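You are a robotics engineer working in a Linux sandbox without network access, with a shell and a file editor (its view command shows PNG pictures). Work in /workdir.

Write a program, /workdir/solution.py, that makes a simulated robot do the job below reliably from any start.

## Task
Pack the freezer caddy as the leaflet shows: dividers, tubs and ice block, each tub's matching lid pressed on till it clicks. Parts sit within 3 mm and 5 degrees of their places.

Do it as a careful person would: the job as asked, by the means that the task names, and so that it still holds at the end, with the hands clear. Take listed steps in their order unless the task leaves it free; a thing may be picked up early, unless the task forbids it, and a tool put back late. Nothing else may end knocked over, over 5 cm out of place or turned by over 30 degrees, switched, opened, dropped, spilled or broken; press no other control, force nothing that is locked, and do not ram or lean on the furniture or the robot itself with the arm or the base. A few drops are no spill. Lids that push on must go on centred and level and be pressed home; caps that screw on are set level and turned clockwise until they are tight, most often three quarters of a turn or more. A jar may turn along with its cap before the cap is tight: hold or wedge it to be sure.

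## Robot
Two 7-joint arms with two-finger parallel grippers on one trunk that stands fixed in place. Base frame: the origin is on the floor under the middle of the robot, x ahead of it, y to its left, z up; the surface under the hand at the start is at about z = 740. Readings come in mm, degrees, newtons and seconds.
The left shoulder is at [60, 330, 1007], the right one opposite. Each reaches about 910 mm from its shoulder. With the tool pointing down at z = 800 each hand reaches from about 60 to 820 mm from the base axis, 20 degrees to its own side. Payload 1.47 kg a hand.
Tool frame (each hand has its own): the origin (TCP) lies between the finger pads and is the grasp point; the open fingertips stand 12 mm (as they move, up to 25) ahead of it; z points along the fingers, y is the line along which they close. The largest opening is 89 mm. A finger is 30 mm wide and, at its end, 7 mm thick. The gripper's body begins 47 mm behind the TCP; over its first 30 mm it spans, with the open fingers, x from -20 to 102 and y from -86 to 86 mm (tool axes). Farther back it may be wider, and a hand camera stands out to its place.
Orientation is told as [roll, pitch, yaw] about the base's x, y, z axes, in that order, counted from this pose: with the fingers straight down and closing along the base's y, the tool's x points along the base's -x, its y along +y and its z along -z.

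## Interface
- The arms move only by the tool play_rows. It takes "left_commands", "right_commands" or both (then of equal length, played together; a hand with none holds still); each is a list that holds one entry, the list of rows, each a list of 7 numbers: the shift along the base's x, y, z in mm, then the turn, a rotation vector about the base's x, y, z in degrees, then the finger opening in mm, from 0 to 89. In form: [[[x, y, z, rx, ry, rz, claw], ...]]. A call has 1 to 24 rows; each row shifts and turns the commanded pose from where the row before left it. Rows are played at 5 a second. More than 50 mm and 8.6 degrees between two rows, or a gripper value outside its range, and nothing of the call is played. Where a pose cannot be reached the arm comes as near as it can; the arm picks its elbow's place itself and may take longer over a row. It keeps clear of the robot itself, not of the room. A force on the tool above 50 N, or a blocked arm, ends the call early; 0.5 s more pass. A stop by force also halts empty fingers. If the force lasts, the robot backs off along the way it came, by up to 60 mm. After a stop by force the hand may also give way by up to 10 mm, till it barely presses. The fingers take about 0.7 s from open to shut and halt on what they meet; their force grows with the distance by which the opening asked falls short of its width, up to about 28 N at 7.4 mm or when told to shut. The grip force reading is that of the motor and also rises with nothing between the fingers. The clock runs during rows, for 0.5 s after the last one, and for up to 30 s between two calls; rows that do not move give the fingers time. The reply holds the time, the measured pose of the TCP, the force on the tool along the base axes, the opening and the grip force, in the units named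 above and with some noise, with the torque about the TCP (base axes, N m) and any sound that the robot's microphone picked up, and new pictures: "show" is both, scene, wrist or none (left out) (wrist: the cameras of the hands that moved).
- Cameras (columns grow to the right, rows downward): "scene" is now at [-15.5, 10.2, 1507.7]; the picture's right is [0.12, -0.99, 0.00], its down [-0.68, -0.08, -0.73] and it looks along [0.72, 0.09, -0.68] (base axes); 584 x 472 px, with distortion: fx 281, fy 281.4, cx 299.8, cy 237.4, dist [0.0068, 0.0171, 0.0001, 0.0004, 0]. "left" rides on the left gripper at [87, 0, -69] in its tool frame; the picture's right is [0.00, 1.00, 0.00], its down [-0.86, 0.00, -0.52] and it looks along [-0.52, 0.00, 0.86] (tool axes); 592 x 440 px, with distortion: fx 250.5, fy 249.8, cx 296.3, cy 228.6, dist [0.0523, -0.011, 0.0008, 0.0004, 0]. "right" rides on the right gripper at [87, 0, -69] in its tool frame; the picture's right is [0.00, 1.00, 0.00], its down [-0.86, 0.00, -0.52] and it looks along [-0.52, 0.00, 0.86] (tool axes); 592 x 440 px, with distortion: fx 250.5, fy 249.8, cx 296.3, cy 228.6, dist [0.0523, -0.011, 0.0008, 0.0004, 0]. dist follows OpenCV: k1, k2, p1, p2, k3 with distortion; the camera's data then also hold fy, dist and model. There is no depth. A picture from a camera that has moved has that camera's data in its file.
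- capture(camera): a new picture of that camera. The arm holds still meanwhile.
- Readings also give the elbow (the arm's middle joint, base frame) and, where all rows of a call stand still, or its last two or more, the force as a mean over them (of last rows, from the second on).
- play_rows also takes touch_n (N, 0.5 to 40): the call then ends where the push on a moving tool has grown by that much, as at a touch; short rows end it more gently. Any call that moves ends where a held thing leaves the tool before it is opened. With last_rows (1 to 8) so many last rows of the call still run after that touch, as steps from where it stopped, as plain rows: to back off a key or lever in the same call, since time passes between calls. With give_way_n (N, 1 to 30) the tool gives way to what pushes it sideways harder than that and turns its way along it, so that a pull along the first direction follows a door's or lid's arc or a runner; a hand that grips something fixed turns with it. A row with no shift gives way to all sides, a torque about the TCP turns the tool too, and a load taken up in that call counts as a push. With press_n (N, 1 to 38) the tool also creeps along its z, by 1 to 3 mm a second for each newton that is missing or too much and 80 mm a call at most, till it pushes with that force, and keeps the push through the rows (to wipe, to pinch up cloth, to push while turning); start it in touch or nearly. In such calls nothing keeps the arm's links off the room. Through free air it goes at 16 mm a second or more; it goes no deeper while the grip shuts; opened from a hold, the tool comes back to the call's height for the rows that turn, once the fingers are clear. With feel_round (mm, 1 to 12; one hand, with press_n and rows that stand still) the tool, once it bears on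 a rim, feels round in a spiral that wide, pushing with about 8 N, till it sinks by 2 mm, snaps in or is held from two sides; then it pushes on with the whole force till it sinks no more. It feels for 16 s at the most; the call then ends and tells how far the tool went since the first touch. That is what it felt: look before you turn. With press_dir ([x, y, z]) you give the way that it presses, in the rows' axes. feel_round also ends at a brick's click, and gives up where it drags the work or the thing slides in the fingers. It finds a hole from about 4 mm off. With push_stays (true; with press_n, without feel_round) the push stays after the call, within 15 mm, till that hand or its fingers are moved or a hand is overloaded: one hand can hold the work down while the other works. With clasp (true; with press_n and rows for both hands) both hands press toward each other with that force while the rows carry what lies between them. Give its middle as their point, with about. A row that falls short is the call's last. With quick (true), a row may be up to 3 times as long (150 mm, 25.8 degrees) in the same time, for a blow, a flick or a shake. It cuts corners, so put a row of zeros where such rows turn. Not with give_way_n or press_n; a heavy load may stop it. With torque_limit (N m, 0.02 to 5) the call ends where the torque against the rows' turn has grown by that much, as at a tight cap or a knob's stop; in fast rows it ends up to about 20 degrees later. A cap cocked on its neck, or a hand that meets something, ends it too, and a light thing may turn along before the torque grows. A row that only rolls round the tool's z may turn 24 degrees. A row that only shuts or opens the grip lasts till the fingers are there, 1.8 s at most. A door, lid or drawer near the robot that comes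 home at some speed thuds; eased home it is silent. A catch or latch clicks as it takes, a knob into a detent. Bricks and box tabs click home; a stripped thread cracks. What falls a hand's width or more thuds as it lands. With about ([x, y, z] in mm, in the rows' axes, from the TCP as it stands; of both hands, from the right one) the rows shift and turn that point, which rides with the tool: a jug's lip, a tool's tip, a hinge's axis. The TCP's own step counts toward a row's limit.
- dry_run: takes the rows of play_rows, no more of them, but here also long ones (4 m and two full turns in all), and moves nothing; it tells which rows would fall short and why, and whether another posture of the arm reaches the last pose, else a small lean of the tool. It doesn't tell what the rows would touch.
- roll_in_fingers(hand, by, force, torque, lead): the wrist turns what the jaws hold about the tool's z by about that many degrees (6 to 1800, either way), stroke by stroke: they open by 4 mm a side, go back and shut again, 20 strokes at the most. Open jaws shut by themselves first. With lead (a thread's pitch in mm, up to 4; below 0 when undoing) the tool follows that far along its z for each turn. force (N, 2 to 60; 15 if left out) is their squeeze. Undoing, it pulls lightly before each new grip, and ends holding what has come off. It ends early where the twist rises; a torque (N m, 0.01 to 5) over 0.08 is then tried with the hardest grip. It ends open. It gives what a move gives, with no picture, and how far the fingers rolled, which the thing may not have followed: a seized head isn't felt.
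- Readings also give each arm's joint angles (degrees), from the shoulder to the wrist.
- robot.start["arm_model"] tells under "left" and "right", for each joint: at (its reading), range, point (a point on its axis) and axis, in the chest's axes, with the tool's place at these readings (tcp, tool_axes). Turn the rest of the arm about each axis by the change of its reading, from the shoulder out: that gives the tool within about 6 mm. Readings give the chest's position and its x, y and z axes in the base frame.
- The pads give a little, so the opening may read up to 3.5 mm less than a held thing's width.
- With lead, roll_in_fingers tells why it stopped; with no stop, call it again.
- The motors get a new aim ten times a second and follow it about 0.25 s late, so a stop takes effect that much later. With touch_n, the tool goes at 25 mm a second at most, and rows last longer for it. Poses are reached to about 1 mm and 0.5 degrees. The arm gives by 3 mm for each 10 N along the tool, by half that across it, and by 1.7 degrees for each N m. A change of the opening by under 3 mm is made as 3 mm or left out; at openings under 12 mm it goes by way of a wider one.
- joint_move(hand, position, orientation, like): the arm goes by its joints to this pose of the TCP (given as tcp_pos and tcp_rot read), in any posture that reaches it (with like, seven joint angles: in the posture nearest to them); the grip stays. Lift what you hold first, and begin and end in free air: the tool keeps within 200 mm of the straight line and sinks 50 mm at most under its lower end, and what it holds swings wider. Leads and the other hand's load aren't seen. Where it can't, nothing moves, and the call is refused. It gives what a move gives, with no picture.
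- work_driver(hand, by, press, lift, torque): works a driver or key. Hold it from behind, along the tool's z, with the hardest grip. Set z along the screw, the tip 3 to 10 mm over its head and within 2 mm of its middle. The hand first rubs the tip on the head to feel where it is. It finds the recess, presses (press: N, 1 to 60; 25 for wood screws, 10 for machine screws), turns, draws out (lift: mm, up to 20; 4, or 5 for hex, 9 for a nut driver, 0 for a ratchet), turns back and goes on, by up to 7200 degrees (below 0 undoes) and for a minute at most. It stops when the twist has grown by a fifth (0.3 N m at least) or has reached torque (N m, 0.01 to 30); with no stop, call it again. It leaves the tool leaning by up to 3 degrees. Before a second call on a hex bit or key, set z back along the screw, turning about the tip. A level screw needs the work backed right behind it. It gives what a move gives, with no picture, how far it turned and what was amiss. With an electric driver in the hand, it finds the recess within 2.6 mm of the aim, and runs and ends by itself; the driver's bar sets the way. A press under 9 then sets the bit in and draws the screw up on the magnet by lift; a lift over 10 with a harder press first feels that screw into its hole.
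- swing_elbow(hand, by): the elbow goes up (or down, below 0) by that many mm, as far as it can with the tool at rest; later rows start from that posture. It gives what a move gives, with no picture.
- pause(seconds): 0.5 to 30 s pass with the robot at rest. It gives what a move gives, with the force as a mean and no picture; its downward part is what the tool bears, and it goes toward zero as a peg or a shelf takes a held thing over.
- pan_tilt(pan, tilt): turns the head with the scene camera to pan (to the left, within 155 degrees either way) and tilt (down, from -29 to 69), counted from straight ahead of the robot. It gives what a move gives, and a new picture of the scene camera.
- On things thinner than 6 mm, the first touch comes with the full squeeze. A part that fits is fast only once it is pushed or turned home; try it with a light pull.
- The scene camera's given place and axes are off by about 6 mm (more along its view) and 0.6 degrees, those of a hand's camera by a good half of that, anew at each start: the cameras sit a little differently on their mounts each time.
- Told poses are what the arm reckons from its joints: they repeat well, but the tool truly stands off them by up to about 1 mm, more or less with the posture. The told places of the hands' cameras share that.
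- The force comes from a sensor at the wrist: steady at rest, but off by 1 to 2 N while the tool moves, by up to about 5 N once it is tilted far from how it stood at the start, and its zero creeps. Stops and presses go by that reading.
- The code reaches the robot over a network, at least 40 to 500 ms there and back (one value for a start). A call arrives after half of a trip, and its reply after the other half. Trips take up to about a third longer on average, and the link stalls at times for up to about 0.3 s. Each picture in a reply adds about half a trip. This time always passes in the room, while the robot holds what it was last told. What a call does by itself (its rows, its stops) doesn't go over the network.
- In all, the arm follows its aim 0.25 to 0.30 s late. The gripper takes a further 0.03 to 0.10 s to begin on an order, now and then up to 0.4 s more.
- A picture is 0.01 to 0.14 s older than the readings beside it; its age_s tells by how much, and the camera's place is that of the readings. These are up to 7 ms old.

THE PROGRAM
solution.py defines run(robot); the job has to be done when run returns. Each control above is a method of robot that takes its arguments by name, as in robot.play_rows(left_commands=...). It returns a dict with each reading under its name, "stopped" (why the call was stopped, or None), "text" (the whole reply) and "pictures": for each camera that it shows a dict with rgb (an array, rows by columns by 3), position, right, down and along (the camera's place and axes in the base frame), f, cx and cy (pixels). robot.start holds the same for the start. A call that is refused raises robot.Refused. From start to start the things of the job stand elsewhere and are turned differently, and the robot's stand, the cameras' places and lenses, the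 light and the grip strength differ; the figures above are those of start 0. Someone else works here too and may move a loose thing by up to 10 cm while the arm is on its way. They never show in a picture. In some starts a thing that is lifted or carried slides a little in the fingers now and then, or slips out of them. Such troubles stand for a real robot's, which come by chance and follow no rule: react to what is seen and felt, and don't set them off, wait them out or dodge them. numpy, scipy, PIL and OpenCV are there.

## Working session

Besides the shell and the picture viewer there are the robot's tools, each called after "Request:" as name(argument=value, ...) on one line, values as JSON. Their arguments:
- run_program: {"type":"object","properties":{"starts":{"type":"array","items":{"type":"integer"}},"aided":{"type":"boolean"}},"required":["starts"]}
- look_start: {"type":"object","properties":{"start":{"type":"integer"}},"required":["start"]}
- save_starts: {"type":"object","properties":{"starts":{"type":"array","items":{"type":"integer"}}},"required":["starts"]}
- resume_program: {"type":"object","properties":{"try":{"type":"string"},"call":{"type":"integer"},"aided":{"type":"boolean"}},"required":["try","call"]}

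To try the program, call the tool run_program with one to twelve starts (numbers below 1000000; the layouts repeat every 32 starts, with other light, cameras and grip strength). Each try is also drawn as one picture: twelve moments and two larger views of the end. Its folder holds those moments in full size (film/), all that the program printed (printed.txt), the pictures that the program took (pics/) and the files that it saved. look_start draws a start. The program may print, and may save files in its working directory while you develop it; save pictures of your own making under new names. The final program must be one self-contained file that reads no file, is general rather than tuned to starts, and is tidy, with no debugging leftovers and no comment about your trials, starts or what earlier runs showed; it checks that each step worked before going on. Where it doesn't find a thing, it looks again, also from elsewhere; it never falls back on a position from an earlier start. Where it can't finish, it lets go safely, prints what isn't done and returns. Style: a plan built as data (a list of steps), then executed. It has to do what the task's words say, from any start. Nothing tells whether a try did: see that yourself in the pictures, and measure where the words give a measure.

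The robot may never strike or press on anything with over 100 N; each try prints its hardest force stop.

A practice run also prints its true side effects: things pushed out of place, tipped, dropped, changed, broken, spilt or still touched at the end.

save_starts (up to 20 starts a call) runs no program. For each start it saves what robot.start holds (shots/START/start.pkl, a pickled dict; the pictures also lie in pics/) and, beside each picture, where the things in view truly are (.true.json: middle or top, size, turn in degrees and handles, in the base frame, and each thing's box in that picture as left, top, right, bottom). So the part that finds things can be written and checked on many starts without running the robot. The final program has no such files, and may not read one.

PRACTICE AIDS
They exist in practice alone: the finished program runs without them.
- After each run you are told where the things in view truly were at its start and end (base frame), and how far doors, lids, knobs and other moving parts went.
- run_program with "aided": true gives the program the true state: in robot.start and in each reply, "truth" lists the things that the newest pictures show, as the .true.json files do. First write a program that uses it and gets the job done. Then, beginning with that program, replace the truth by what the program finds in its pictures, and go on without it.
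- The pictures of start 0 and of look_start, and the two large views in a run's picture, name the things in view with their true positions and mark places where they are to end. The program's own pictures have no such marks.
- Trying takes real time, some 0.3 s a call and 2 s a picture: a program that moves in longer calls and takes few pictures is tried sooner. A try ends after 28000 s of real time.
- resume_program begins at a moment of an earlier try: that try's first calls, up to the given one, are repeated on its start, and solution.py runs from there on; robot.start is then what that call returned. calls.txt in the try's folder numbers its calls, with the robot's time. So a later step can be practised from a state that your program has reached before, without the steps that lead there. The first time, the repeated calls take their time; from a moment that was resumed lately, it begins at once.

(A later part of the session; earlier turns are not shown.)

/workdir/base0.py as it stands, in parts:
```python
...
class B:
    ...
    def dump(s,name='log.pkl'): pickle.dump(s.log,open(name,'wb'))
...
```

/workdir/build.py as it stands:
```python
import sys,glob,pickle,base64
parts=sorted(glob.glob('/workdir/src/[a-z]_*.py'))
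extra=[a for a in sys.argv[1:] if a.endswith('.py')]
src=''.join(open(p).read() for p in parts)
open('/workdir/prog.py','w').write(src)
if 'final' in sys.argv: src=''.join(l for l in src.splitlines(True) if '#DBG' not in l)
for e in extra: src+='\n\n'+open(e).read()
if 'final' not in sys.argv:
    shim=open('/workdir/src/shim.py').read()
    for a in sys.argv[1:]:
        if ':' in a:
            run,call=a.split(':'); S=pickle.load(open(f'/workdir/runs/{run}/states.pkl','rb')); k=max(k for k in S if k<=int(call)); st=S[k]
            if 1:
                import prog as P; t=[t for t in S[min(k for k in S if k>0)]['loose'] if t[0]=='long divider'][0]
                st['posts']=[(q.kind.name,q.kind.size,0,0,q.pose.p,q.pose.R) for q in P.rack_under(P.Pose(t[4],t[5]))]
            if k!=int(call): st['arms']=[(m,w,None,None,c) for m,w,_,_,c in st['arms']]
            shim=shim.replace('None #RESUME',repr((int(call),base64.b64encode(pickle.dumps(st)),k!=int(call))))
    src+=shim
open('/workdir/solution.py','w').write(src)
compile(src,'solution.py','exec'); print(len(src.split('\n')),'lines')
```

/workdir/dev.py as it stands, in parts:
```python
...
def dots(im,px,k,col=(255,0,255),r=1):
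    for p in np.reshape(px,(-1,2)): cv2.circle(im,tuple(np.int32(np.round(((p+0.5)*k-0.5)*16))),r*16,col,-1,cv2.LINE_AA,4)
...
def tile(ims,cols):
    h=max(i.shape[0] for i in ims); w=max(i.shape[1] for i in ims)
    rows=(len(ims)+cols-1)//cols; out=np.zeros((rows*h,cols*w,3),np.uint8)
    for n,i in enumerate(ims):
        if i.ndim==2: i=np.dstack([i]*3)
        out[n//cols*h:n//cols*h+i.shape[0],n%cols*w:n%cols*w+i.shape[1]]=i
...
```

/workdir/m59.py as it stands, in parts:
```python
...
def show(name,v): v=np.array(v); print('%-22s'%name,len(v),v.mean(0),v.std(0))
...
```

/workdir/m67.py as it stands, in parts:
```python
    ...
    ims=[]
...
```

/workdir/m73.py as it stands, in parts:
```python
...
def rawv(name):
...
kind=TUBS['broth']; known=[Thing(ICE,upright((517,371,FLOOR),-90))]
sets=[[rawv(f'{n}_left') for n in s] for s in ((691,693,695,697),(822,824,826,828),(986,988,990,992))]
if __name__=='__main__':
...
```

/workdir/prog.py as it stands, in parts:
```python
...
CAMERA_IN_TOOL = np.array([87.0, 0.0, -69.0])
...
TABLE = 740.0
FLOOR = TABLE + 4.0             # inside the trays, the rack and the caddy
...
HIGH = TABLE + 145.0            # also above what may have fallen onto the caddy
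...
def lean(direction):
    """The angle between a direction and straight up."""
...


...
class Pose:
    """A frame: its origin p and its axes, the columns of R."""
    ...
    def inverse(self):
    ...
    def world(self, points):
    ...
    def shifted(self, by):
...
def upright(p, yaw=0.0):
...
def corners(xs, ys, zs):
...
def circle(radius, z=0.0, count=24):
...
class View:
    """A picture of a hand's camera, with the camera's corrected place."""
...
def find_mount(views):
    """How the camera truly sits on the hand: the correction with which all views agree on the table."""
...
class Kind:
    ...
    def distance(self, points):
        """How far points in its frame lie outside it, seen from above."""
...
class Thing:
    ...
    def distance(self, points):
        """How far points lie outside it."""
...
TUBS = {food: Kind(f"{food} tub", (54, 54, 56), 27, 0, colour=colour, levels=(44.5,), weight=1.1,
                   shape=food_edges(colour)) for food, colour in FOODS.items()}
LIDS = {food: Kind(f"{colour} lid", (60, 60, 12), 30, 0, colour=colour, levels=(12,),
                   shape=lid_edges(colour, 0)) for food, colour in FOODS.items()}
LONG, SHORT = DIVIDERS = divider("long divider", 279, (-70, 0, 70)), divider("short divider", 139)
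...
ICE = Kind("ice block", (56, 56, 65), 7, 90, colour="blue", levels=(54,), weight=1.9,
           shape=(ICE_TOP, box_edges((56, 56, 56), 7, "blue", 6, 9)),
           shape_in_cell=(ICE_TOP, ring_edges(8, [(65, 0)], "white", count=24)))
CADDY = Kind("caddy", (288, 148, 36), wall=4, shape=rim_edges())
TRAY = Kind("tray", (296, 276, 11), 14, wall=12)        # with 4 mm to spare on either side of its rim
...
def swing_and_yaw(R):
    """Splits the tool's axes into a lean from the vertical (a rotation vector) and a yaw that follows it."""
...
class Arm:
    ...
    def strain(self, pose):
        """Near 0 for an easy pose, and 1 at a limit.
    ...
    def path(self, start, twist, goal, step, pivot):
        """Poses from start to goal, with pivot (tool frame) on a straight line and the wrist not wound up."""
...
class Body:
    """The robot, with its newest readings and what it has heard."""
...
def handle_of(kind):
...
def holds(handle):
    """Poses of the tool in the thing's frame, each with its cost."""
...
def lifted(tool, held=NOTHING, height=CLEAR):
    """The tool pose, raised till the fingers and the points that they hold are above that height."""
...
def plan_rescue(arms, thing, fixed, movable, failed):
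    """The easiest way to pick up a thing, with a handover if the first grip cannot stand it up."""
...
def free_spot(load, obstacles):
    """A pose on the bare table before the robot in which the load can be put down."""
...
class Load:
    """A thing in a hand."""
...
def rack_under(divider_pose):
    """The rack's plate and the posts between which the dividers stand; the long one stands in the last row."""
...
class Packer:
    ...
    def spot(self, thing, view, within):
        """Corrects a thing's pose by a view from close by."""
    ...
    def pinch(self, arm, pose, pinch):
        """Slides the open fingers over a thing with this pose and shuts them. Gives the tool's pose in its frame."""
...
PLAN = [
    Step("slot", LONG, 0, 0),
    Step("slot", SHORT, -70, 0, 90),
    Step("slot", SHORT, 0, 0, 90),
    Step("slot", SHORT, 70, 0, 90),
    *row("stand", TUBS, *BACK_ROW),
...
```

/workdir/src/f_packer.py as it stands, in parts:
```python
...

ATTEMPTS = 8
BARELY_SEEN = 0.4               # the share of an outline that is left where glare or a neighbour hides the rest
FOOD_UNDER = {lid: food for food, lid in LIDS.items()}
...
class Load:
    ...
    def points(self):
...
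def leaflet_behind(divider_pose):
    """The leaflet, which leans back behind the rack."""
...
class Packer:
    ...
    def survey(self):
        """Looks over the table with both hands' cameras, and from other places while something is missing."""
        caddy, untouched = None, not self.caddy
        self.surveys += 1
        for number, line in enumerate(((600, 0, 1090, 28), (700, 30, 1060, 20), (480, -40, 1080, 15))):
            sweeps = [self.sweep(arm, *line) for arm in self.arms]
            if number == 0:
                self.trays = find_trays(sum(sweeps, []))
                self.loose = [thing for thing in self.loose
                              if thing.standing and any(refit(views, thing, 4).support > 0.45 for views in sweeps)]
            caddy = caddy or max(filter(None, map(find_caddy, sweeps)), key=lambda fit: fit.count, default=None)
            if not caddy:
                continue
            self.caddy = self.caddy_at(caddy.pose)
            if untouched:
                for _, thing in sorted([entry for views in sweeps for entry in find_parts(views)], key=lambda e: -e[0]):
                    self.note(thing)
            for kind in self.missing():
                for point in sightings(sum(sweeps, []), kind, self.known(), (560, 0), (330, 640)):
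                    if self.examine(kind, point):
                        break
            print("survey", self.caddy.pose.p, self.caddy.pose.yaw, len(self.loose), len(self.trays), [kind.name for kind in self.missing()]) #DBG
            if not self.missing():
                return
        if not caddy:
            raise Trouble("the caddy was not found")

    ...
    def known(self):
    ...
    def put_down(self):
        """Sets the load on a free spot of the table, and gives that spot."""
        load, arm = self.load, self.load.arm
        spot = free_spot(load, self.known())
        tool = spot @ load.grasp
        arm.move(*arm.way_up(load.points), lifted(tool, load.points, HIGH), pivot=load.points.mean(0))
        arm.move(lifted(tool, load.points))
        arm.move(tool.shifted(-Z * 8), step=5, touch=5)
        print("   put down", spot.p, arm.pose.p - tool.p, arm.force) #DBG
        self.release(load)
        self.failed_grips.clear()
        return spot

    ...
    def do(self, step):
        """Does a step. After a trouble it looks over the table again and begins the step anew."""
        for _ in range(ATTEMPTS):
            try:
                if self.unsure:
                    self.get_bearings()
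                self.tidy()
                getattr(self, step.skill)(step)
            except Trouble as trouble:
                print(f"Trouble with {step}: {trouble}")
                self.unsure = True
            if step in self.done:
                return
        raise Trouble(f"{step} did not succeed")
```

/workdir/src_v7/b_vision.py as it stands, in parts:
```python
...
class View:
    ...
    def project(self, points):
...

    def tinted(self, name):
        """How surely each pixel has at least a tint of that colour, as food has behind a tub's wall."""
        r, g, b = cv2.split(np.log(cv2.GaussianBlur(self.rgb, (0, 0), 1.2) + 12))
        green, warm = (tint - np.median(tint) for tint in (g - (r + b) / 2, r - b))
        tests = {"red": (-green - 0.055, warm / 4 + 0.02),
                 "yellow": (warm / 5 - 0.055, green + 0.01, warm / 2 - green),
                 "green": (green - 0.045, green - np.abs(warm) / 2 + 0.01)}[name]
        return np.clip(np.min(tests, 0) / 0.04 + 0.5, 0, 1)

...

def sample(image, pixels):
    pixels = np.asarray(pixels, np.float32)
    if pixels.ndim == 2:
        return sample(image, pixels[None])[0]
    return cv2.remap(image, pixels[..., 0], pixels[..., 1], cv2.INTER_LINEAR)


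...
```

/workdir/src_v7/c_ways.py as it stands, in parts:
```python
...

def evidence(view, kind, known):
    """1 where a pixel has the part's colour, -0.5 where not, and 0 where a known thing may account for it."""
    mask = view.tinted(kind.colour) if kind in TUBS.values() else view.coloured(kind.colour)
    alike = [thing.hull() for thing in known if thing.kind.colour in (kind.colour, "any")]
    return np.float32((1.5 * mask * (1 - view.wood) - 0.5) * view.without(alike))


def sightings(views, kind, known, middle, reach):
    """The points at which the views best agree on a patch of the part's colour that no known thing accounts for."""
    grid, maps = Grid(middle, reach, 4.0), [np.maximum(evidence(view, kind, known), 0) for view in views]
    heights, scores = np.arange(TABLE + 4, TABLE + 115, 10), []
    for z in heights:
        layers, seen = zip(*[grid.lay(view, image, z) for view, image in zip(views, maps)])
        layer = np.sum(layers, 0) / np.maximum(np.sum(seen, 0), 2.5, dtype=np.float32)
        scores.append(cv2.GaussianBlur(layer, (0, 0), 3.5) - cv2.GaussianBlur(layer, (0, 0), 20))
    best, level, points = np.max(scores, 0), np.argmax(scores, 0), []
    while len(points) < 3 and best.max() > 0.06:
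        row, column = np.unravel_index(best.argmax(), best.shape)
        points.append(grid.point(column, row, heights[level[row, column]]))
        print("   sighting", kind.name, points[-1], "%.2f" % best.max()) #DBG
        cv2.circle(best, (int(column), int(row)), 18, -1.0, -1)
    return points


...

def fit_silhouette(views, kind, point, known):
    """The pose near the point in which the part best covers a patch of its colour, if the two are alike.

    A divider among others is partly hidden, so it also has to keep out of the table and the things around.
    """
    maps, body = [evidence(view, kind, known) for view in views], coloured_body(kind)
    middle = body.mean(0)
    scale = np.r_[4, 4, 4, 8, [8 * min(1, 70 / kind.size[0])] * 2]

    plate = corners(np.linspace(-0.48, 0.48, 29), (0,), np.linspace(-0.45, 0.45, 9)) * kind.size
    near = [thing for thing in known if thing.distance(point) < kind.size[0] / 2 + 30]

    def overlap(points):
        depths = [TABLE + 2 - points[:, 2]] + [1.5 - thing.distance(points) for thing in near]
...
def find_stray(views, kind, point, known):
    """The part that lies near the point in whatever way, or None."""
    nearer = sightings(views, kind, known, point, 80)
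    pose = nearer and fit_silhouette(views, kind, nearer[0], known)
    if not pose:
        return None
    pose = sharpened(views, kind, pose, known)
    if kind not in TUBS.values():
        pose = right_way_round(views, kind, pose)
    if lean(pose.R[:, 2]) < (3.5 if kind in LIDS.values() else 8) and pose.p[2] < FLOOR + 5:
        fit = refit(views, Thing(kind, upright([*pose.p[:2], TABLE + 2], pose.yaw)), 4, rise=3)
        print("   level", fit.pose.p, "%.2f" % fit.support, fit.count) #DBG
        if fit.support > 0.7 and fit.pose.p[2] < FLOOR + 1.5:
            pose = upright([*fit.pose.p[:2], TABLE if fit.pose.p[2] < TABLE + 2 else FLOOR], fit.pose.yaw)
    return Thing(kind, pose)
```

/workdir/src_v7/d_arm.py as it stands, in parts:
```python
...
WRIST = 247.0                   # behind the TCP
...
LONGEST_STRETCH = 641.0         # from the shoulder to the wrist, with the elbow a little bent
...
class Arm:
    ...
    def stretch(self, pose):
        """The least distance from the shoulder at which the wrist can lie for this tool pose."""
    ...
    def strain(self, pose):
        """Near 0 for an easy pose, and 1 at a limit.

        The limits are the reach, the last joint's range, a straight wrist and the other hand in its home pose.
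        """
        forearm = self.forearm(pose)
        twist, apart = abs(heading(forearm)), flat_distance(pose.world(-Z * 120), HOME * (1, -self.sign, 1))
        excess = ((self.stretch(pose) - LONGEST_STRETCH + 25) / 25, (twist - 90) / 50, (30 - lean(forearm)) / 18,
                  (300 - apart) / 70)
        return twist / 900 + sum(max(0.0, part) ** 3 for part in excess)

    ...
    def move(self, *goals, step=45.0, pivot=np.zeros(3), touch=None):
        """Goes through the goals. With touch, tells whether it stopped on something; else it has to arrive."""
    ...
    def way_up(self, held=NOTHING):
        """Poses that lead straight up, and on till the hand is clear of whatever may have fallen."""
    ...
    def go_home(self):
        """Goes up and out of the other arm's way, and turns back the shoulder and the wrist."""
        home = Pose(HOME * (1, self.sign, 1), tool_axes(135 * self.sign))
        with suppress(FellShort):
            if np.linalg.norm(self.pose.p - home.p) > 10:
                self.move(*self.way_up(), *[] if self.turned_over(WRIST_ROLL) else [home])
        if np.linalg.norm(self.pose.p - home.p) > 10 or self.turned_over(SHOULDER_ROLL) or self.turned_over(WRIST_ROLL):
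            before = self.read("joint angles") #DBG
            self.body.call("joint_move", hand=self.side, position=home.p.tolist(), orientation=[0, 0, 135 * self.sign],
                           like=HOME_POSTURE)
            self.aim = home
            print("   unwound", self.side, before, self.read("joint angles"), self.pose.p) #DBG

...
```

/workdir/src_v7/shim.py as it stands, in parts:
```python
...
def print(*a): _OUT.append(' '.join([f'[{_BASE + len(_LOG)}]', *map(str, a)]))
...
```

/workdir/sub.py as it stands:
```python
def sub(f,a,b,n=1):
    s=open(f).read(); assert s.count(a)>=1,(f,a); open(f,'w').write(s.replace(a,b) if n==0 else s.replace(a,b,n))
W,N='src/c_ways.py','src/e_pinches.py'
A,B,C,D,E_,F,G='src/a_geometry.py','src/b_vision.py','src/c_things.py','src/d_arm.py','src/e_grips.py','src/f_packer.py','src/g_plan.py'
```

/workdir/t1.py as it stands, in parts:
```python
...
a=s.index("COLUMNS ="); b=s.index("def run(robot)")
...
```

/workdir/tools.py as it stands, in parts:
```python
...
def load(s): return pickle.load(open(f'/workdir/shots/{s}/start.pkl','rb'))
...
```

View /workdir/view/a.png

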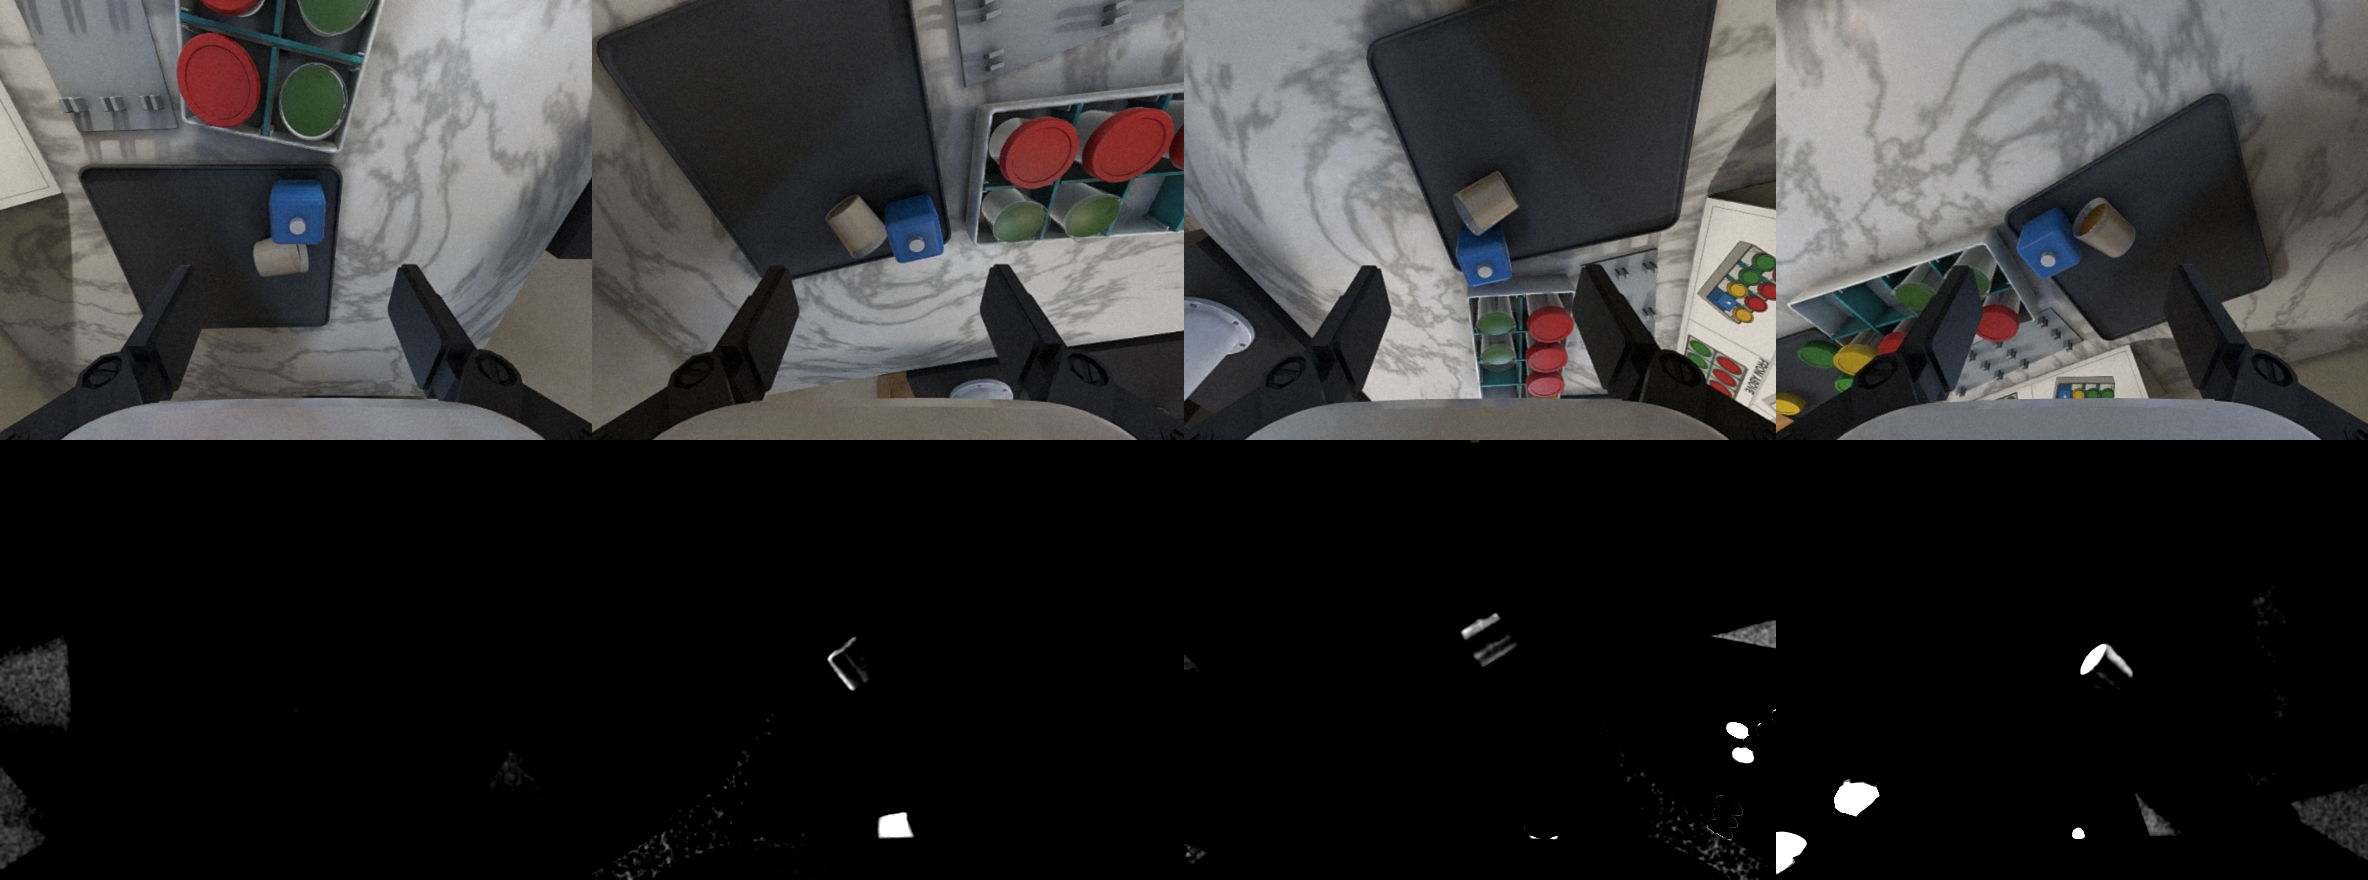

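```bash
cd /workdir && cp -r src src_v2 && cat sub.py && cat > ed1.py <<'E'
from sub import *
sub('src/b_vision.py','''    def tinted(self, name):
        """How surely each pixel has at least a tint of that colour, as food has behind a tub's wall."""
        r, g, b = cv2.split(np.log(cv2.GaussianBlur(self.rgb, (0, 0), 1.2) + 12))
        green, warm = (tint - np.median(tint) for tint in (g - (r + b) / 2, r - b))
''','''    def tinted(self, name, faint=False):
        """How surely each pixel has at least a tint of that colour, as food has behind a tub's wall.

        A faint tint is told from the pixel's surroundings, since the light's colour varies over the table.
        """
        r, g, b = cv2.split(np.log(cv2.GaussianBlur(self.rgb, (0, 0), 1.2) + 12))
        green, warm = (2.2 * (tint - local_median(tint)) if faint else tint - np.median(tint)
                       for tint in (g - (r + b) / 2, r - b))
''')
sub('src/b_vision.py','''def sample(image, pixels):''','''def local_median(tint):
    """The median of a tint over a patch round each pixel that is far larger than a tub."""
    return (cv2.medianBlur(np.uint8(np.clip(400 * tint + 128.5, 0, 255)), 151) - np.float32(128)) / 400


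def sample(image, pixels):''')
sub('src/c_ways.py','''def evidence(view, kind, known):''','''def evidence(view, kind, known, faint):''')
sub('src/c_ways.py','''view.tinted(kind.colour) if kind''','''view.tinted(kind.colour, faint) if kind''')
sub('src/c_ways.py','''def sightings(views, kind, known, middle, reach):''','''def sightings(views, kind, known, middle, reach, faint):''')
sub('src/c_ways.py','''np.maximum(evidence(view, kind, known), 0)''','''np.maximum(evidence(view, kind, known, faint), 0)''')
sub('src/c_ways.py','''def fit_silhouette(views, kind, point, known):''','''def fit_silhouette(views, kind, point, known, faint):''')
sub('src/c_ways.py','''[evidence(view, kind, known) for view in views], coloured_body''','''[evidence(view, kind, known, faint) for view in views], coloured_body''')
sub('src/c_ways.py','''    nearer = sightings(views, kind, known, point, 80)
    pose = nearer and fit_silhouette(views, kind, nearer[0], known)
    if not pose:
        return None
''','''    for faint in (False, True) if kind in TUBS.values() else (False,):
        nearer = sightings(views, kind, known, point, 80, faint)
        pose = nearer and fit_silhouette(views, kind, nearer[0], known, faint)
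        if pose:
            break
    else:
        return None
''')
sub('src/f_packer.py','''self.known(), (560, 0), (330, 640)):''','''self.known(), (560, 0), (330, 640), faint=number == 1):''')
sub('src/d_arm.py','''        The limits are the reach, the last joint's range, a straight wrist and the other hand in its home pose.
''','''        The limits are the reach, far and near, the last joint's range, a straight wrist and the other hand at home.
''')
sub('src/d_arm.py','''        excess = ((self.stretch(pose) - LONGEST_STRETCH + 25) / 25, (twist - 90) / 50, (30 - lean(forearm)) / 18,
                  (300 - apart) / 70)
''','''        span = math.dist(pose.world(-Z * WRIST), self.shoulder)
        excess = ((self.stretch(pose) - LONGEST_STRETCH + 25) / 25, (280 - span) / 50, (twist - 90) / 50,
                  (30 - lean(forearm)) / 18, (300 - apart) / 70)
'''.replace('math.dist(pose.world(-Z * WRIST), self.shoulder)','np.linalg.norm(pose.world(-Z * WRIST) - self.shoulder)'))
sub('src/f_packer.py','''        arm.move(*arm.way_up(load.points), lifted(tool, load.points, HIGH), pivot=load.points.mean(0))
        arm.move(lifted(tool, load.points))
        arm.move(tool.shifted(-Z * 8), step=5, touch=5)
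''','''        with suppress(FellShort):
            arm.move(*arm.way_up(load.points), lifted(tool, load.points, HIGH), pivot=load.points.mean(0))
            arm.move(lifted(tool, load.points))
        with suppress(FellShort):
            arm.move(tool.shifted(-Z * 8), step=5, touch=5)
''')
sub('src/f_packer.py','''        for _ in range(ATTEMPTS):
            try:''','''        troubles = Counter()
        for _ in range(ATTEMPTS):
            try:''')
sub('src/f_packer.py','''                self.unsure = True
            if step in self.done:
                return
''','''                troubles[str(trouble)] += 1
                self.unsure = True
            if step in self.done:
                return
            if REPEATS in troubles.values():
                break
''')
sub('src/f_packer.py','''ATTEMPTS = 8
''','''ATTEMPTS, REPEATS = 8, 4        # a step is given up after so many troubles in all, or so many of the same
''')
E
python3 ed1.py && python3 build.py >/dev/null && cat > m75.py <<'E'
from m73 import *
ims=[]
for vs in sets:
    t=time.time(); th=find_stray(vs,kind,np.array([520,440,770.]),known); print('=>',th and (th.middle,th.pose.R[:,2]),time.time()-t)
    for mode in (0,1):
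        for v in vs:
            c=np.int32(v.project(np.array([537,434,769.]))*3)
            im=show(v,3) if mode==0 else up(np.uint8((evidence(v,kind,known,True)+.5)*170)[...,None].repeat(3,2),3)
            if th: dots(im,v.project(th.pose.world(np.r_[circle(22.5),circle(27,56)])),3)
            im=np.pad(im,((200,200),(200,200),(0,0))); ims.append(im[c[1]+80:c[1]+320,c[0]+80:c[0]+320])
cv2.imwrite('view/a.png',tile(ims,8)[...,::-1])
cad=upright((520,154,TABLE),-101)
K=known+[Thing(CADDY,cad),Thing(LIDS['broth'],cad@Pose((106,36,52))),leaflet_behind(upright((731,145,FLOOR),-88))]
for s in ((703,705,707,709),(751,753,755,757),(802,804,807,809)):
    vs=[rawv(f'{n}_left') for n in s]
    for faint in (False,True):
        print(s,faint); sightings(vs,kind,K,(560,0),(330,640),faint)
E
python3 m75.py
```

```text
def sub(f,a,b,n=1):
    s=open(f).read(); assert s.count(a)>=1,(f,a); open(f,'w').write(s.replace(a,b) if n==0 else s.replace(a,b,n))
W,N='src/c_ways.py','src/e_pinches.py'
A,B,C,D,E_,F,G='src/a_geometry.py','src/b_vision.py','src/c_things.py','src/d_arm.py','src/e_grips.py','src/f_packer.py','src/g_plan.py'
[1.02 1.01 0.98]
   sighting broth tub [520. 436. 744.] 0.09
   silhouette 0.20 0.93 [ 5527.27 -1740.35 -9042.5 ] 75
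   sighting broth tub [540. 440. 754.] 0.75
   sighting broth tub [536. 360. 844.] 0.14
   sighting broth tub [468. 452. 854.] 0.10
   silhouette 0.91 0.72 [541.01 437.67 755.72] 90
   outline [ 1.3  -2.91  1.33 -5.74  0.5   0.  ] 0.70 71 2
=> (array([536.22, 436.25, 755.69]), array([-0.96, -0.28, -0.  ])) 3.2838082313537598
   sighting broth tub [524. 444. 744.] 0.10
   silhouette -0.50 -1.40 [ -6202.05 -37488.21 -80109.6 ] 75
   sighting broth tub [540. 440. 754.] 0.75
   sighting broth tub [500. 360. 854.] 0.14
   sighting broth tub [580. 376. 854.] 0.10
   silhouette 0.88 0.68 [540.8 438.  755.8] 89
   outline [-0.1   1.5   0.53  2.22  5.87  0.  ] 0.64 57 2
=> (array([535.93, 436.89, 755.89]), array([-0.97, -0.22,  0.02])) 3.025008201599121
   sighting broth tub [520. 444. 744.] 0.11
   silhouette -0.06 -0.54 [  76379.14  -43747.81 -185056.75] 86
   sighting broth tub [540. 436. 764.] 0.74
   sighting broth tub [516. 360. 854.] 0.13
   sighting broth tub [596. 388. 854.] 0.13
   silhouette 0.86 0.67 [537.06 436.56 758.77] 124
   outline [-1.23 -0.29  0.01 -3.06  0.36  0.  ] 0.41 72 3
=> (array([541.14, 437.4 , 756.  ]), array([ 0.82,  0.17, -0.55])) 4.088977575302124
(703, 705, 707, 709) False
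   sighting broth tub [ 590. -280.  744.] 0.34
   sighting broth tub [ 594. -208.  824.] 0.31
   sighting broth tub [566.  36. 764.] 0.12
(703, 705, 707, 709) True
   sighting broth tub [546. 440. 764.] 0.76
   sighting broth tub [ 590. -280.  744.] 0.35
   sighting broth tub [ 594. -208.  824.] 0.31
(751, 753, 755, 757) False
   sighting broth tub [ 590. -280.  744.] 0.33
   sighting broth tub [ 614. -208.  814.] 0.30
   sighting broth tub [ 438. -328.  744.] 0.28
(751, 753, 755, 757) True
   sighting broth tub [546. 436. 754.] 0.69
   sighting broth tub [ 590. -280.  744.] 0.33
   sighting broth tub [594. 380. 844.] 0.31
(802, 804, 807, 809) False
   sighting broth tub [ 586. -280.  744.] 0.34
   sighting broth tub [ 562. -212.  824.] 0.30
   sighting broth tub [526. 456. 744.] 0.09
(802, 804, 807, 809) True
   sighting broth tub [542. 440. 764.] 0.79
   sighting broth tub [230. 564. 804.] 0.36
   sighting broth tub [ 586. -276.  744.] 0.34
```

View /workdir/view/a.png

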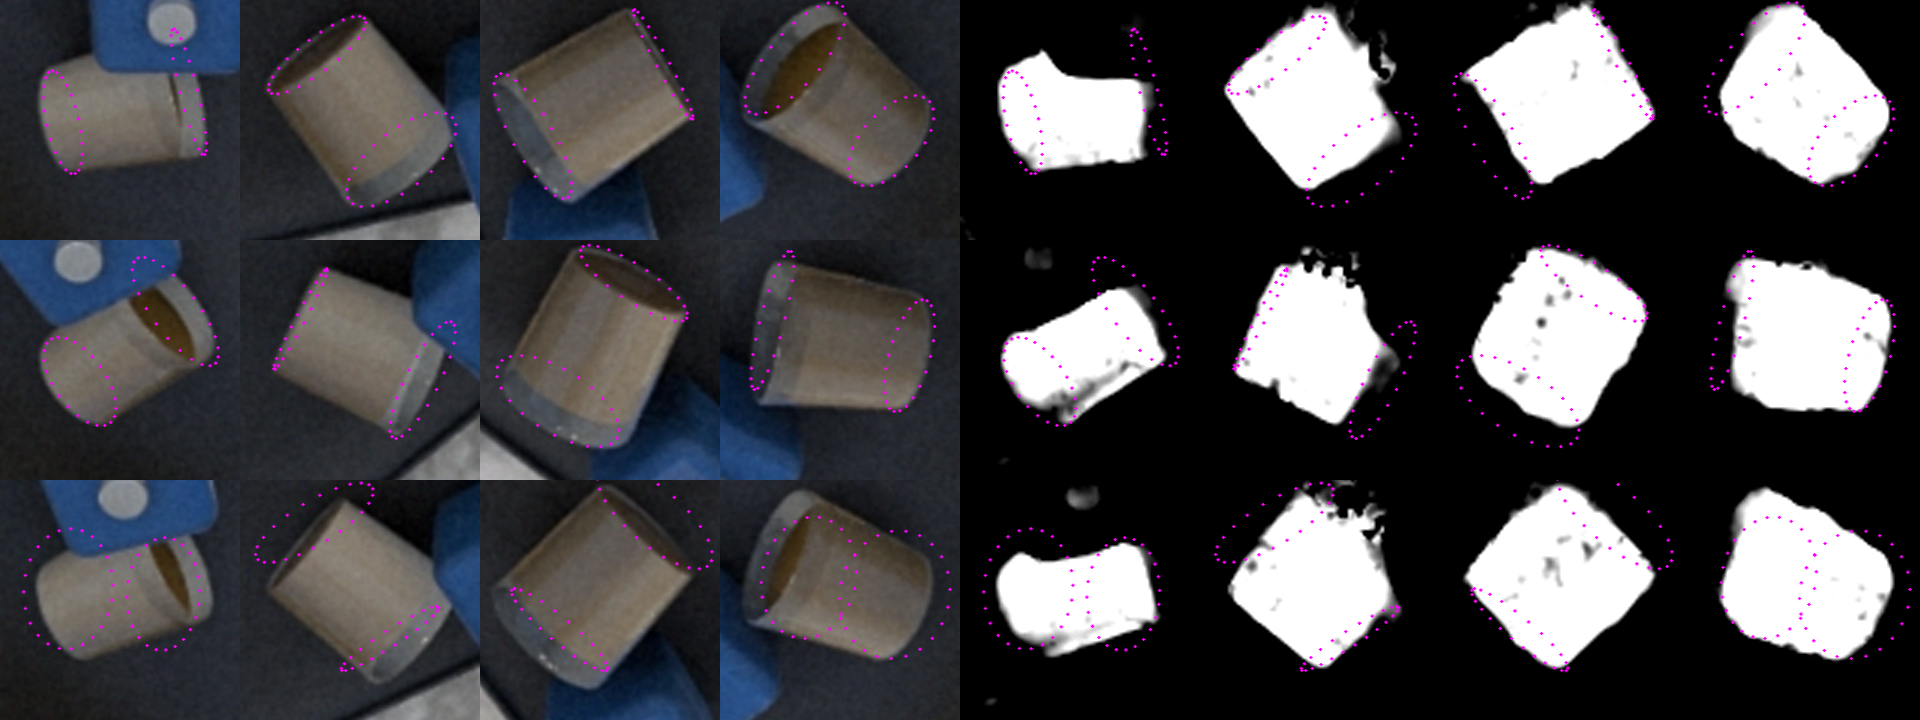

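```bash
cd /workdir && cat > m76.py <<'E'
from m67 import *
import time, sys
run='041_start190'
allp=sorted([os.path.basename(f)[:-4] for f in glob.glob(f'runs/{run}/pics/*.png') if not os.path.basename(f).startswith('000') and 'scene' not in f],key=lambda n:int(n.split('_')[0]))
CAL={}
def rawv(name,gap=89):
    f=f'runs/{run}/pics/{name}.png'; j=json.load(open(f[:-4]+'.json')); j['rgb']=cv2.imread(f)[...,::-1]
    u,_,vt=np.linalg.svd(np.c_[j['right'],j['down'],j['along']]); cam=Pose(j['position'],u@vt)
    M=np.c_[[0,1,0],[-0.857,0,-0.515],[-0.515,0,0.857]]
    return View(j,cam@Pose(CAMERA_IN_TOOL,M).inverse(),gap,*CAL.get(name.split('_')[1],()))
for side in ('left','right'):
    vs=[rawv(n) for n in [n for n in allp if side in n][:11]]
    m=find_mount(vs); px=np.concatenate([v.rgb[v.free>0][::20] for v in vs]); grey=px[(np.ptp(px,axis=1)<0.3*px.max(1))&(px.max(1)>80)]
    CAL[side]=(m,np.median(grey/grey.mean(1,keepdims=True),0)); print(side,CAL[side])
kind=TUBS['broth']; cad=upright((520,154,TABLE),-101)
done=[s for s in PLAN[:14]]
K=[Thing(ICE,upright((517,371,FLOOR),-90)),Thing(CADDY,cad),leaflet_behind(upright((731,145,FLOOR),-88))]+[Thing(s.kind,cad@s.pose) for s in done]+[Thing(LIDS['broth'],upright((588,-262,FLOOR),0))]
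th=None
for s in ((691,693,695,697),(822,824,826,828),(986,988,990,992)):
    t=find_stray([rawv(f'{n}_left') for n in s],kind,np.array([520,440,770.]),K); print('=>',t and (t.middle,t.pose.R[:,2])); th=th or t
pickle.dump((th.pose.p,th.pose.R),open('/tmp/th.pkl','wb'))
import io,contextlib
R=[n for n in allp if 'right' in n and 600<int(n.split('_')[0])<900]
def cam(n):
    j=json.load(open(f'runs/{run}/pics/{n}.json')); return np.array(j['position']),np.array(j['along'])
i=0
while i+4<=len(R):
    cs=[cam(n) for n in R[i:i+4]]
    A=sum(np.eye(3)-np.outer(a,a) for p,a in cs); b=sum((np.eye(3)-np.outer(a,a))@p for p,a in cs)
    x=np.linalg.lstsq(A,b,rcond=None)[0]; miss=max(np.linalg.norm(np.cross(x-p,a)) for p,a in cs)
    if miss<25 and 700<x[2]<900:
        buf=io.StringIO()
        with contextlib.redirect_stdout(buf): t=find_stray([rawv(n) for n in R[i:i+4]],kind,x,K)
        print(R[i],x,'=>',t and t.middle,[l for l in buf.getvalue().split('\n') if 'silh' in l]); i+=4
    else: i+=1
E
python3 m76.py; cat m68.py | head -40
```

```text
left (array([-0.68,  6.45, -5.53, -0.01,  0.31,  0.24]), array([1.02, 1.01, 0.98], dtype=float32))
right (array([-0.57, -0.61, -2.5 , -0.22, -0.07,  0.19]), array([1.03, 1.01, 0.96], dtype=float32))
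   sighting broth tub [528. 432. 744.] 0.10
   silhouette 0.19 0.85 [ 6048.21 -1604.03 -9410.77] 103
   sighting broth tub [540. 436. 774.] 0.75
   sighting broth tub [536. 360. 854.] 0.13
   sighting broth tub [468. 452. 854.] 0.07
   silhouette 0.91 0.67 [540.7  436.97 767.34] 89
   outline [-0.61 -0.15  0.76 -2.85  3.8   0.  ] 0.72 74 2
=> (array([535.91, 435.52, 767.39]), array([-0.96, -0.29,  0.01]))
   sighting broth tub [528. 448. 744.] 0.11
   silhouette -0.44 -0.41 [  -6066.25 -149663.89 -400614.47] 164
   sighting broth tub [540. 436. 774.] 0.74
   sighting broth tub [504. 372. 854.] 0.09
   silhouette 0.88 0.64 [540.61 437.09 767.56] 88
   outline [-0.28  0.39  0.48 -2.4   3.28  0.  ] 0.59 52 2
=> (array([535.78, 435.83, 767.7 ]), array([-0.97, -0.25,  0.03]))
   sighting broth tub [520. 444. 754.] 0.10
   silhouette -0.46 -0.56 [ 149112.73 -140651.3  -396257.54] 36
   sighting broth tub [540. 436. 774.] 0.74
   sighting broth tub [520. 360. 854.] 0.13
   sighting broth tub [596. 388. 854.] 0.09
   silhouette 0.89 0.66 [540.15 437.17 767.73] 88
   outline [ 0.28  0.81  0.37 -2.87  1.18  0.  ] 0.68 89 2
=> (array([535.35, 435.79, 767.94]), array([-0.96, -0.28,  0.04]))
617_right [ 361.81 -340.85  746.58] => [ 579.17 -292.63  751.64] ['   silhouette 0.78 0.28 [ 578.14 -289.43  747.94] 42']
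627_right [ 414.21 -288.7   784.67] => [ 582.2  -292.14  746.13] ['   silhouette 0.82 0.35 [ 578.52 -290.85  749.25] 129']
637_right [ 462.61 -229.23  835.8 ] => [ 583.23 -295.17  741.98] ['   silhouette 0.88 0.58 [ 579.98 -293.09  745.16] 130']
668_right [ 578.38 -593.42  756.48] => None ['   silhouette 0.84 1.50 [ 517.46 -598.62  881.41] 87']
679_right [ 590.5  -520.97  746.53] => None ['   silhouette 0.77 1.38 [ 530.99 -540.63  877.49] 82']
731_right [ 646.34 -512.47  746.42] => None ['   silhouette 0.79 1.49 [ 606.51 -575.52  841.25] 150']
742_right [ 725.97 -317.4   783.9 ] => [ 580.53 -289.97  746.17] ['   silhouette 0.82 0.29 [ 584.26 -290.24  749.49] 132']
771_right [ 357.99 -339.93  744.92] => None []
782_right [ 409.59 -289.44  784.91] => [ 581.29 -292.5   746.58] ['   silhouette 0.83 0.51 [ 577.99 -290.54  749.78] 130']
792_right [ 458.36 -230.08  835.33] => [ 582.46 -294.76  742.35] ['   silhouette 0.87 0.56 [ 579.31 -292.55  745.54] 130']
835_right [ 277.65 -640.31  805.8 ] => None ['   silhouette 0.63 1.53 [ 271.22 -773.57  808.37] 116']
874_right [ 646.03 -513.16  746.45] => None ['   silhouette 0.71 1.45 [ 592.3  -602.07  839.71] 112']
885_right [ 723.06 -316.79  782.03] => [ 583.36 -289.25  752.93] ['   silhouette 0.92 0.42 [ 585.96 -287.84  756.96] 144']
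from m67 import *
import pickle
run='039_start161'
names=[os.path.basename(f)[:-4] for f in sorted(glob.glob(f'runs/{run}/pics/*.png'))]
cal={}
for side in ('left','right'):
    vs=[raw(run,n) for n in names if side in n and n[:3]!='000'][:11] if 0 else [raw(run,n) for n in [n for n in names if side in n and n[:3]!='000'][:11]]
    m=find_mount(vs); px=np.concatenate([v.rgb[v.free>0][::20] for v in vs]); g=px[(np.ptp(px,axis=1)<0.3*px.max(1))&(px.max(1)>80)]
    cal[side]=m,np.median(g/g.mean(1,keepdims=True),0)
def V(n,gap=89):
    v=raw(run,n); m,w=cal[n.split('_')[1]]; v.rgb=v.rgb/np.float32(w); v.gap=gap; v.remount(m); return v
trays=find_trays([V(f'{n}_left',10) for n in (388,390,392,394)]+[V(f'{n}_right',10) for n in (397,399,402,405)])
K=LIDS['tomato']
t=find_stray([V(f'{n}_right') for n in (412,414,416,418)],K,np.array([731,-315,750.]),trays)
print(t.pose.p,lean(t.pose.R[:,2]),t.standing)
pickle.dump((t.pose,[x.pose for x in trays]),open('/tmp/m68.pkl','wb'))
```

```bash
cd /workdir && sed -i 's/(588,-262,FLOOR)/(581,-292,FLOOR)/' m76.py && (python3 m76.py | grep "_right" &) ; cat m69.py | head -12; cat > m77.py <<'E'
from m67 import *
import time
S=pickle.load(open(sorted(glob.glob('shots/*/start.pkl'))[0],'rb'))
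class R: start=S
body=Body(R); arms=(body.left,body.right); print(body.left.shoulder, S['arm_model']['left']['range'][3])
# 190
p,Rm=pickle.load(open('/tmp/th.pkl','rb')); th=Thing(TUBS['broth'],Pose(p,Rm)); cad=upright((520,154,TABLE),-101); lg=upright((731,145,FLOOR),-88)
fixed=[Thing(CADDY,cad),leaflet_behind(lg),Thing(TRAY,upright((610,462,TABLE),-90))]+[Thing(s.kind,cad@s.pose) for s in PLAN[:14]]+rack_under(lg)
ice=Thing(ICE,upright((517,371,FLOOR),-90))
t=time.time(); pl=plan_rescue(arms,th,fixed,[ice],[]); print(pl.arm.side,pl.cost,[b.kind.name for b in pl.blockers],pl.cramped,bool(pl.handover),time.time()-t)
if pl.blockers:
    q=plan_rescue(arms,ice,fixed+[th],[],[]); print('ice',q.arm.side,q.cost,q.cramped,bool(q.handover),q.pinch.hold.p,swing_and_yaw((q.pose@q.pinch.hold).R))
# 183
lg=upright((796,0,FLOOR),-90); cad=upright((535,-41,TABLE),3)
obst=[Thing(CADDY,cad),leaflet_behind(lg),Thing(TRAY,upright((660,326,TABLE),-86)),Thing(TRAY,upright((630,-345,TABLE),-92))]
for arm in arms:
  for hold,c in holds(handle_of(LONG)):
    load=Load(arm,LONG,hold,4,np.eye(3)); spot=free_spot(load,obst); tool=spot@hold
    print(arm.side,hold.p,'%.0f'%lean(-hold.R[:,2]),spot.p,'%.0f'%spot.yaw,'span %.0f'%np.linalg.norm(tool.world(-Z*WRIST)-arm.shoulder),'strain %.2f'%arm.strain(tool),'room %.0f'%min(o.distance(spot.world(corners(np.linspace(-140,140,15),(0,),(5,)))).min() for o in obst))
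E
python3 m77.py; sleep 25
```

```text
from dev import *
import pickle
class R: start=pickle.load(open('shots/1/start.pkl','rb'))
body=Body(R); arms=(body.left,body.right)
pose,trays=pickle.load(open('/tmp/m68.pkl','rb')); trays=[Thing(TRAY,p) for p in trays]
K=LIDS['tomato']; t=Thing(K,pose)
g=choose_grip(arms,Thing(K,upright((713,-336,744))),trays,upright((594,65,792)),[]); failed=[g.tool_on(Thing(K,upright((713,-336,744))))]
print('resisted',t.distance(failed[0].world(Z*20)))
for p in sorted(rescue_options(arms,t,trays,[],failed),key=lambda p:p.cost)[:14]:
    h=None if p.pinch.stands_it_up else plan_handover(p.arm,p.pinch,body.other(p.arm),K)
    print(p.arm.side,'%.1f'%p.cost,p.pinch.depth,p.pinch.stands_it_up,'%.0f'%lean(-p.pinch.hold.R[:,2]),p.cramped,h and round(h.cost,1))
print([ (p.depth,round(lean(-p.hold.R[:,2])),p.hold.world(gripper_points(60))[:,2].min().round(2)) for p in pinches(K) if lean(-p.hold.R[:,2])<20][:20])
[  59.8  329.9 1006.9] [-3.0, 181.0]
   rescue costs [5.7  5.71 5.91 5.94 6.28 6.07 6.24 7.11]
left 5.6963962197557825 [] False True 7.643419981002808
left [35.   0.  41.8] 0 [360. 180. 740.] 150 span 301 strain 0.02 room 80
left [105.    0.   41.8] 0 [360. 120. 740.] -135 span 364 strain 0.11 room 70
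left [39.31  0.   44.03] 10 [360. 120. 740.] -135 span 362 strain 0.15 room 70
left [109.31   0.    44.03] 10 [420. 240. 740.] 105 span 326 strain 0.12 room 76
left [43.48  0.   45.44] 20 [420. 240. 740.] 105 span 329 strain 0.19 room 76
left [113.48   0.    45.44] 20 [420. 240. 740.] 120 span 274 strain 0.18 room 67
left [47.4   0.   45.98] 30 [420. 240. 740.] 120 span 281 strain 0.37 room 67
left [117.4    0.    45.98] 30 [420. 240. 740.] 120 span 268 strain 0.59 room 67
right [35.   0.  41.8] 0 [360. 120. 740.] -120 span 507 strain 0.01 room 71
right [105.    0.   41.8] 0 [360. 120. 740.] -120 span 437 strain 0.01 room 71
right [39.31  0.   44.03] 10 [360. 120. 740.] -135 span 461 strain 0.13 room 70
right [109.31   0.    44.03] 10 [420. 240. 740.] -75 span 582 strain 0.10 room 76
right [43.48  0.   45.44] 20 [360. 120. 740.] 180 span 482 strain 0.14 room 64
right [113.48   0.    45.44] 20 [360. 240. 740.] -75 span 517 strain 0.09 room 79
right [47.4   0.   45.98] 30 [360. 120. 740.] 180 span 468 strain 0.21 room 64
right [117.4    0.    45.98] 30 [360. 240. 740.] -75 span 495 strain 0.12 room 79
617_right [ 361.81 -340.85  746.58] => None []
627_right [ 414.21 -288.7   784.67] => None []
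637_right [ 462.61 -229.23  835.8 ] => None []
668_right [ 578.38 -593.42  756.48] => None ['   silhouette 0.84 1.50 [ 517.46 -598.62  881.41] 87']
679_right [ 590.5  -520.97  746.53] => None ['   silhouette 0.77 1.38 [ 530.99 -540.63  877.49] 82']
731_right [ 646.34 -512.47  746.42] => None ['   silhouette 0.79 1.49 [ 606.51 -575.52  841.25] 150']
742_right [ 725.97 -317.4   783.9 ] => None []
771_right [ 357.99 -339.93  744.92] => None []
782_right [ 409.59 -289.44  784.91] => None []
792_right [ 458.36 -230.08  835.33] => None []
835_right [ 277.65 -640.31  805.8 ] => None ['   silhouette 0.63 1.53 [ 271.22 -773.57  808.37] 116']
874_right [ 646.03 -513.16  746.45] => None ['   silhouette 0.71 1.45 [ 592.3  -602.07  839.71] 112']
885_right [ 723.06 -316.79  782.03] => None []
```

```bash
cd /workdir && python3 build.py final && awk 'length>120' solution.py | wc -l && python3 unused.py; grep -c "DBG" solution.py; grep -n "print(" solution.py; diff final_v2.py solution.py; cp solution.py final_v3.py; python3 -c "import solution"
```

```text
1907 lines
0
def run 1895
def slot 1795
def stand 1803
def cap 1809
def check 1823
['print(f"Trouble with {step}: {trouble}")', 'print(f"Stopped: {trouble}")', 'print("Not done: " + "; ".join(left) if left else "The caddy is packed.")']
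0
1856:                print(f"Trouble with {step}: {trouble}")
1901:        print(f"Stopped: {trouble}")
1906:    print("Not done: " + "; ".join(left) if left else "The caddy is packed.")
212,213c212,216
<     def tinted(self, name):
<         """How surely each pixel has at least a tint of that colour, as food has behind a tub's wall."""
---
>     def tinted(self, name, faint=False):
>         """How surely each pixel has at least a tint of that colour, as food has behind a tub's wall.
> 
>         A faint tint is told from the pixel's surroundings, since the light's colour varies over the table.
>         """
215c218,219
<         green, warm = (tint - np.median(tint) for tint in (g - (r + b) / 2, r - b))
---
>         green, warm = (2.2 * (tint - local_median(tint)) if faint else tint - np.median(tint)
>                        for tint in (g - (r + b) / 2, r - b))
233a238,242
> def local_median(tint):
>     """The median of a tint over a patch round each pixel that is far larger than a tub."""
>     return (cv2.medianBlur(np.uint8(np.clip(400 * tint + 128.5, 0, 255)), 151) - np.float32(128)) / 400
> 
> 
624c633
< def evidence(view, kind, known):
---
> def evidence(view, kind, known, faint):
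626c635
<     mask = view.tinted(kind.colour) if kind in TUBS.values() else view.coloured(kind.colour)
---
>     mask = view.tinted(kind.colour, faint) if kind in TUBS.values() else view.coloured(kind.colour)
631c640
< def sightings(views, kind, known, middle, reach):
---
> def sightings(views, kind, known, middle, reach, faint):
633c642
<     grid, maps = Grid(middle, reach, 4.0), [np.maximum(evidence(view, kind, known), 0) for view in views]
---
>     grid, maps = Grid(middle, reach, 4.0), [np.maximum(evidence(view, kind, known, faint), 0) for view in views]
662c671
< def fit_silhouette(views, kind, point, known):
---
> def fit_silhouette(views, kind, point, known, faint):
667c676
<     maps, body = [evidence(view, kind, known) for view in views], coloured_body(kind)
---
>     maps, body = [evidence(view, kind, known, faint) for view in views], coloured_body(kind)
747,749c756,761
<     nearer = sightings(views, kind, known, point, 80)
<     pose = nearer and fit_silhouette(views, kind, nearer[0], known)
<     if not pose:
---
>     for faint in (False, True) if kind in TUBS.values() else (False,):
>         nearer = sightings(views, kind, known, point, 80, faint)
>         pose = nearer and fit_silhouette(views, kind, nearer[0], known, faint)
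>         if pose:
>             break
>     else:
832c844
<         The limits are the reach, the last joint's range, a straight wrist and the other hand in its home pose.
---
>         The limits are the reach, far and near, the last joint's range, a straight wrist and the other hand at home.
836,837c848,850
<         excess = ((self.stretch(pose) - LONGEST_STRETCH + 25) / 25, (twist - 90) / 50, (30 - lean(forearm)) / 18,
<                   (300 - apart) / 70)
---
>         span = np.linalg.norm(pose.world(-Z * WRIST) - self.shoulder)
>         excess = ((self.stretch(pose) - LONGEST_STRETCH + 25) / 25, (280 - span) / 50, (twist - 90) / 50,
>                   (30 - lean(forearm)) / 18, (300 - apart) / 70)
1278c1291
< ATTEMPTS = 8
---
> ATTEMPTS, REPEATS = 8, 4        # a step is given up after so many troubles in all, or so many of the same
1395c1408
<                 for point in sightings(sum(sweeps, []), kind, self.known(), (560, 0), (330, 640)):
---
>                 for point in sightings(sum(sweeps, []), kind, self.known(), (560, 0), (330, 640), faint=number == 1):
1682,1684c1695,1699
<         arm.move(*arm.way_up(load.points), lifted(tool, load.points, HIGH), pivot=load.points.mean(0))
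<         arm.move(lifted(tool, load.points))
<         arm.move(tool.shifted(-Z * 8), step=5, touch=5)
---
>         with suppress(FellShort):
>             arm.move(*arm.way_up(load.points), lifted(tool, load.points, HIGH), pivot=load.points.mean(0))
>             arm.move(lifted(tool, load.points))
>         with suppress(FellShort):
>             arm.move(tool.shifted(-Z * 8), step=5, touch=5)
1832a1848
>         troubles = Counter()
1840a1857
>                 troubles[str(trouble)] += 1
1843a1861,1862
>             if REPEATS in troubles.values():
>                 break
```

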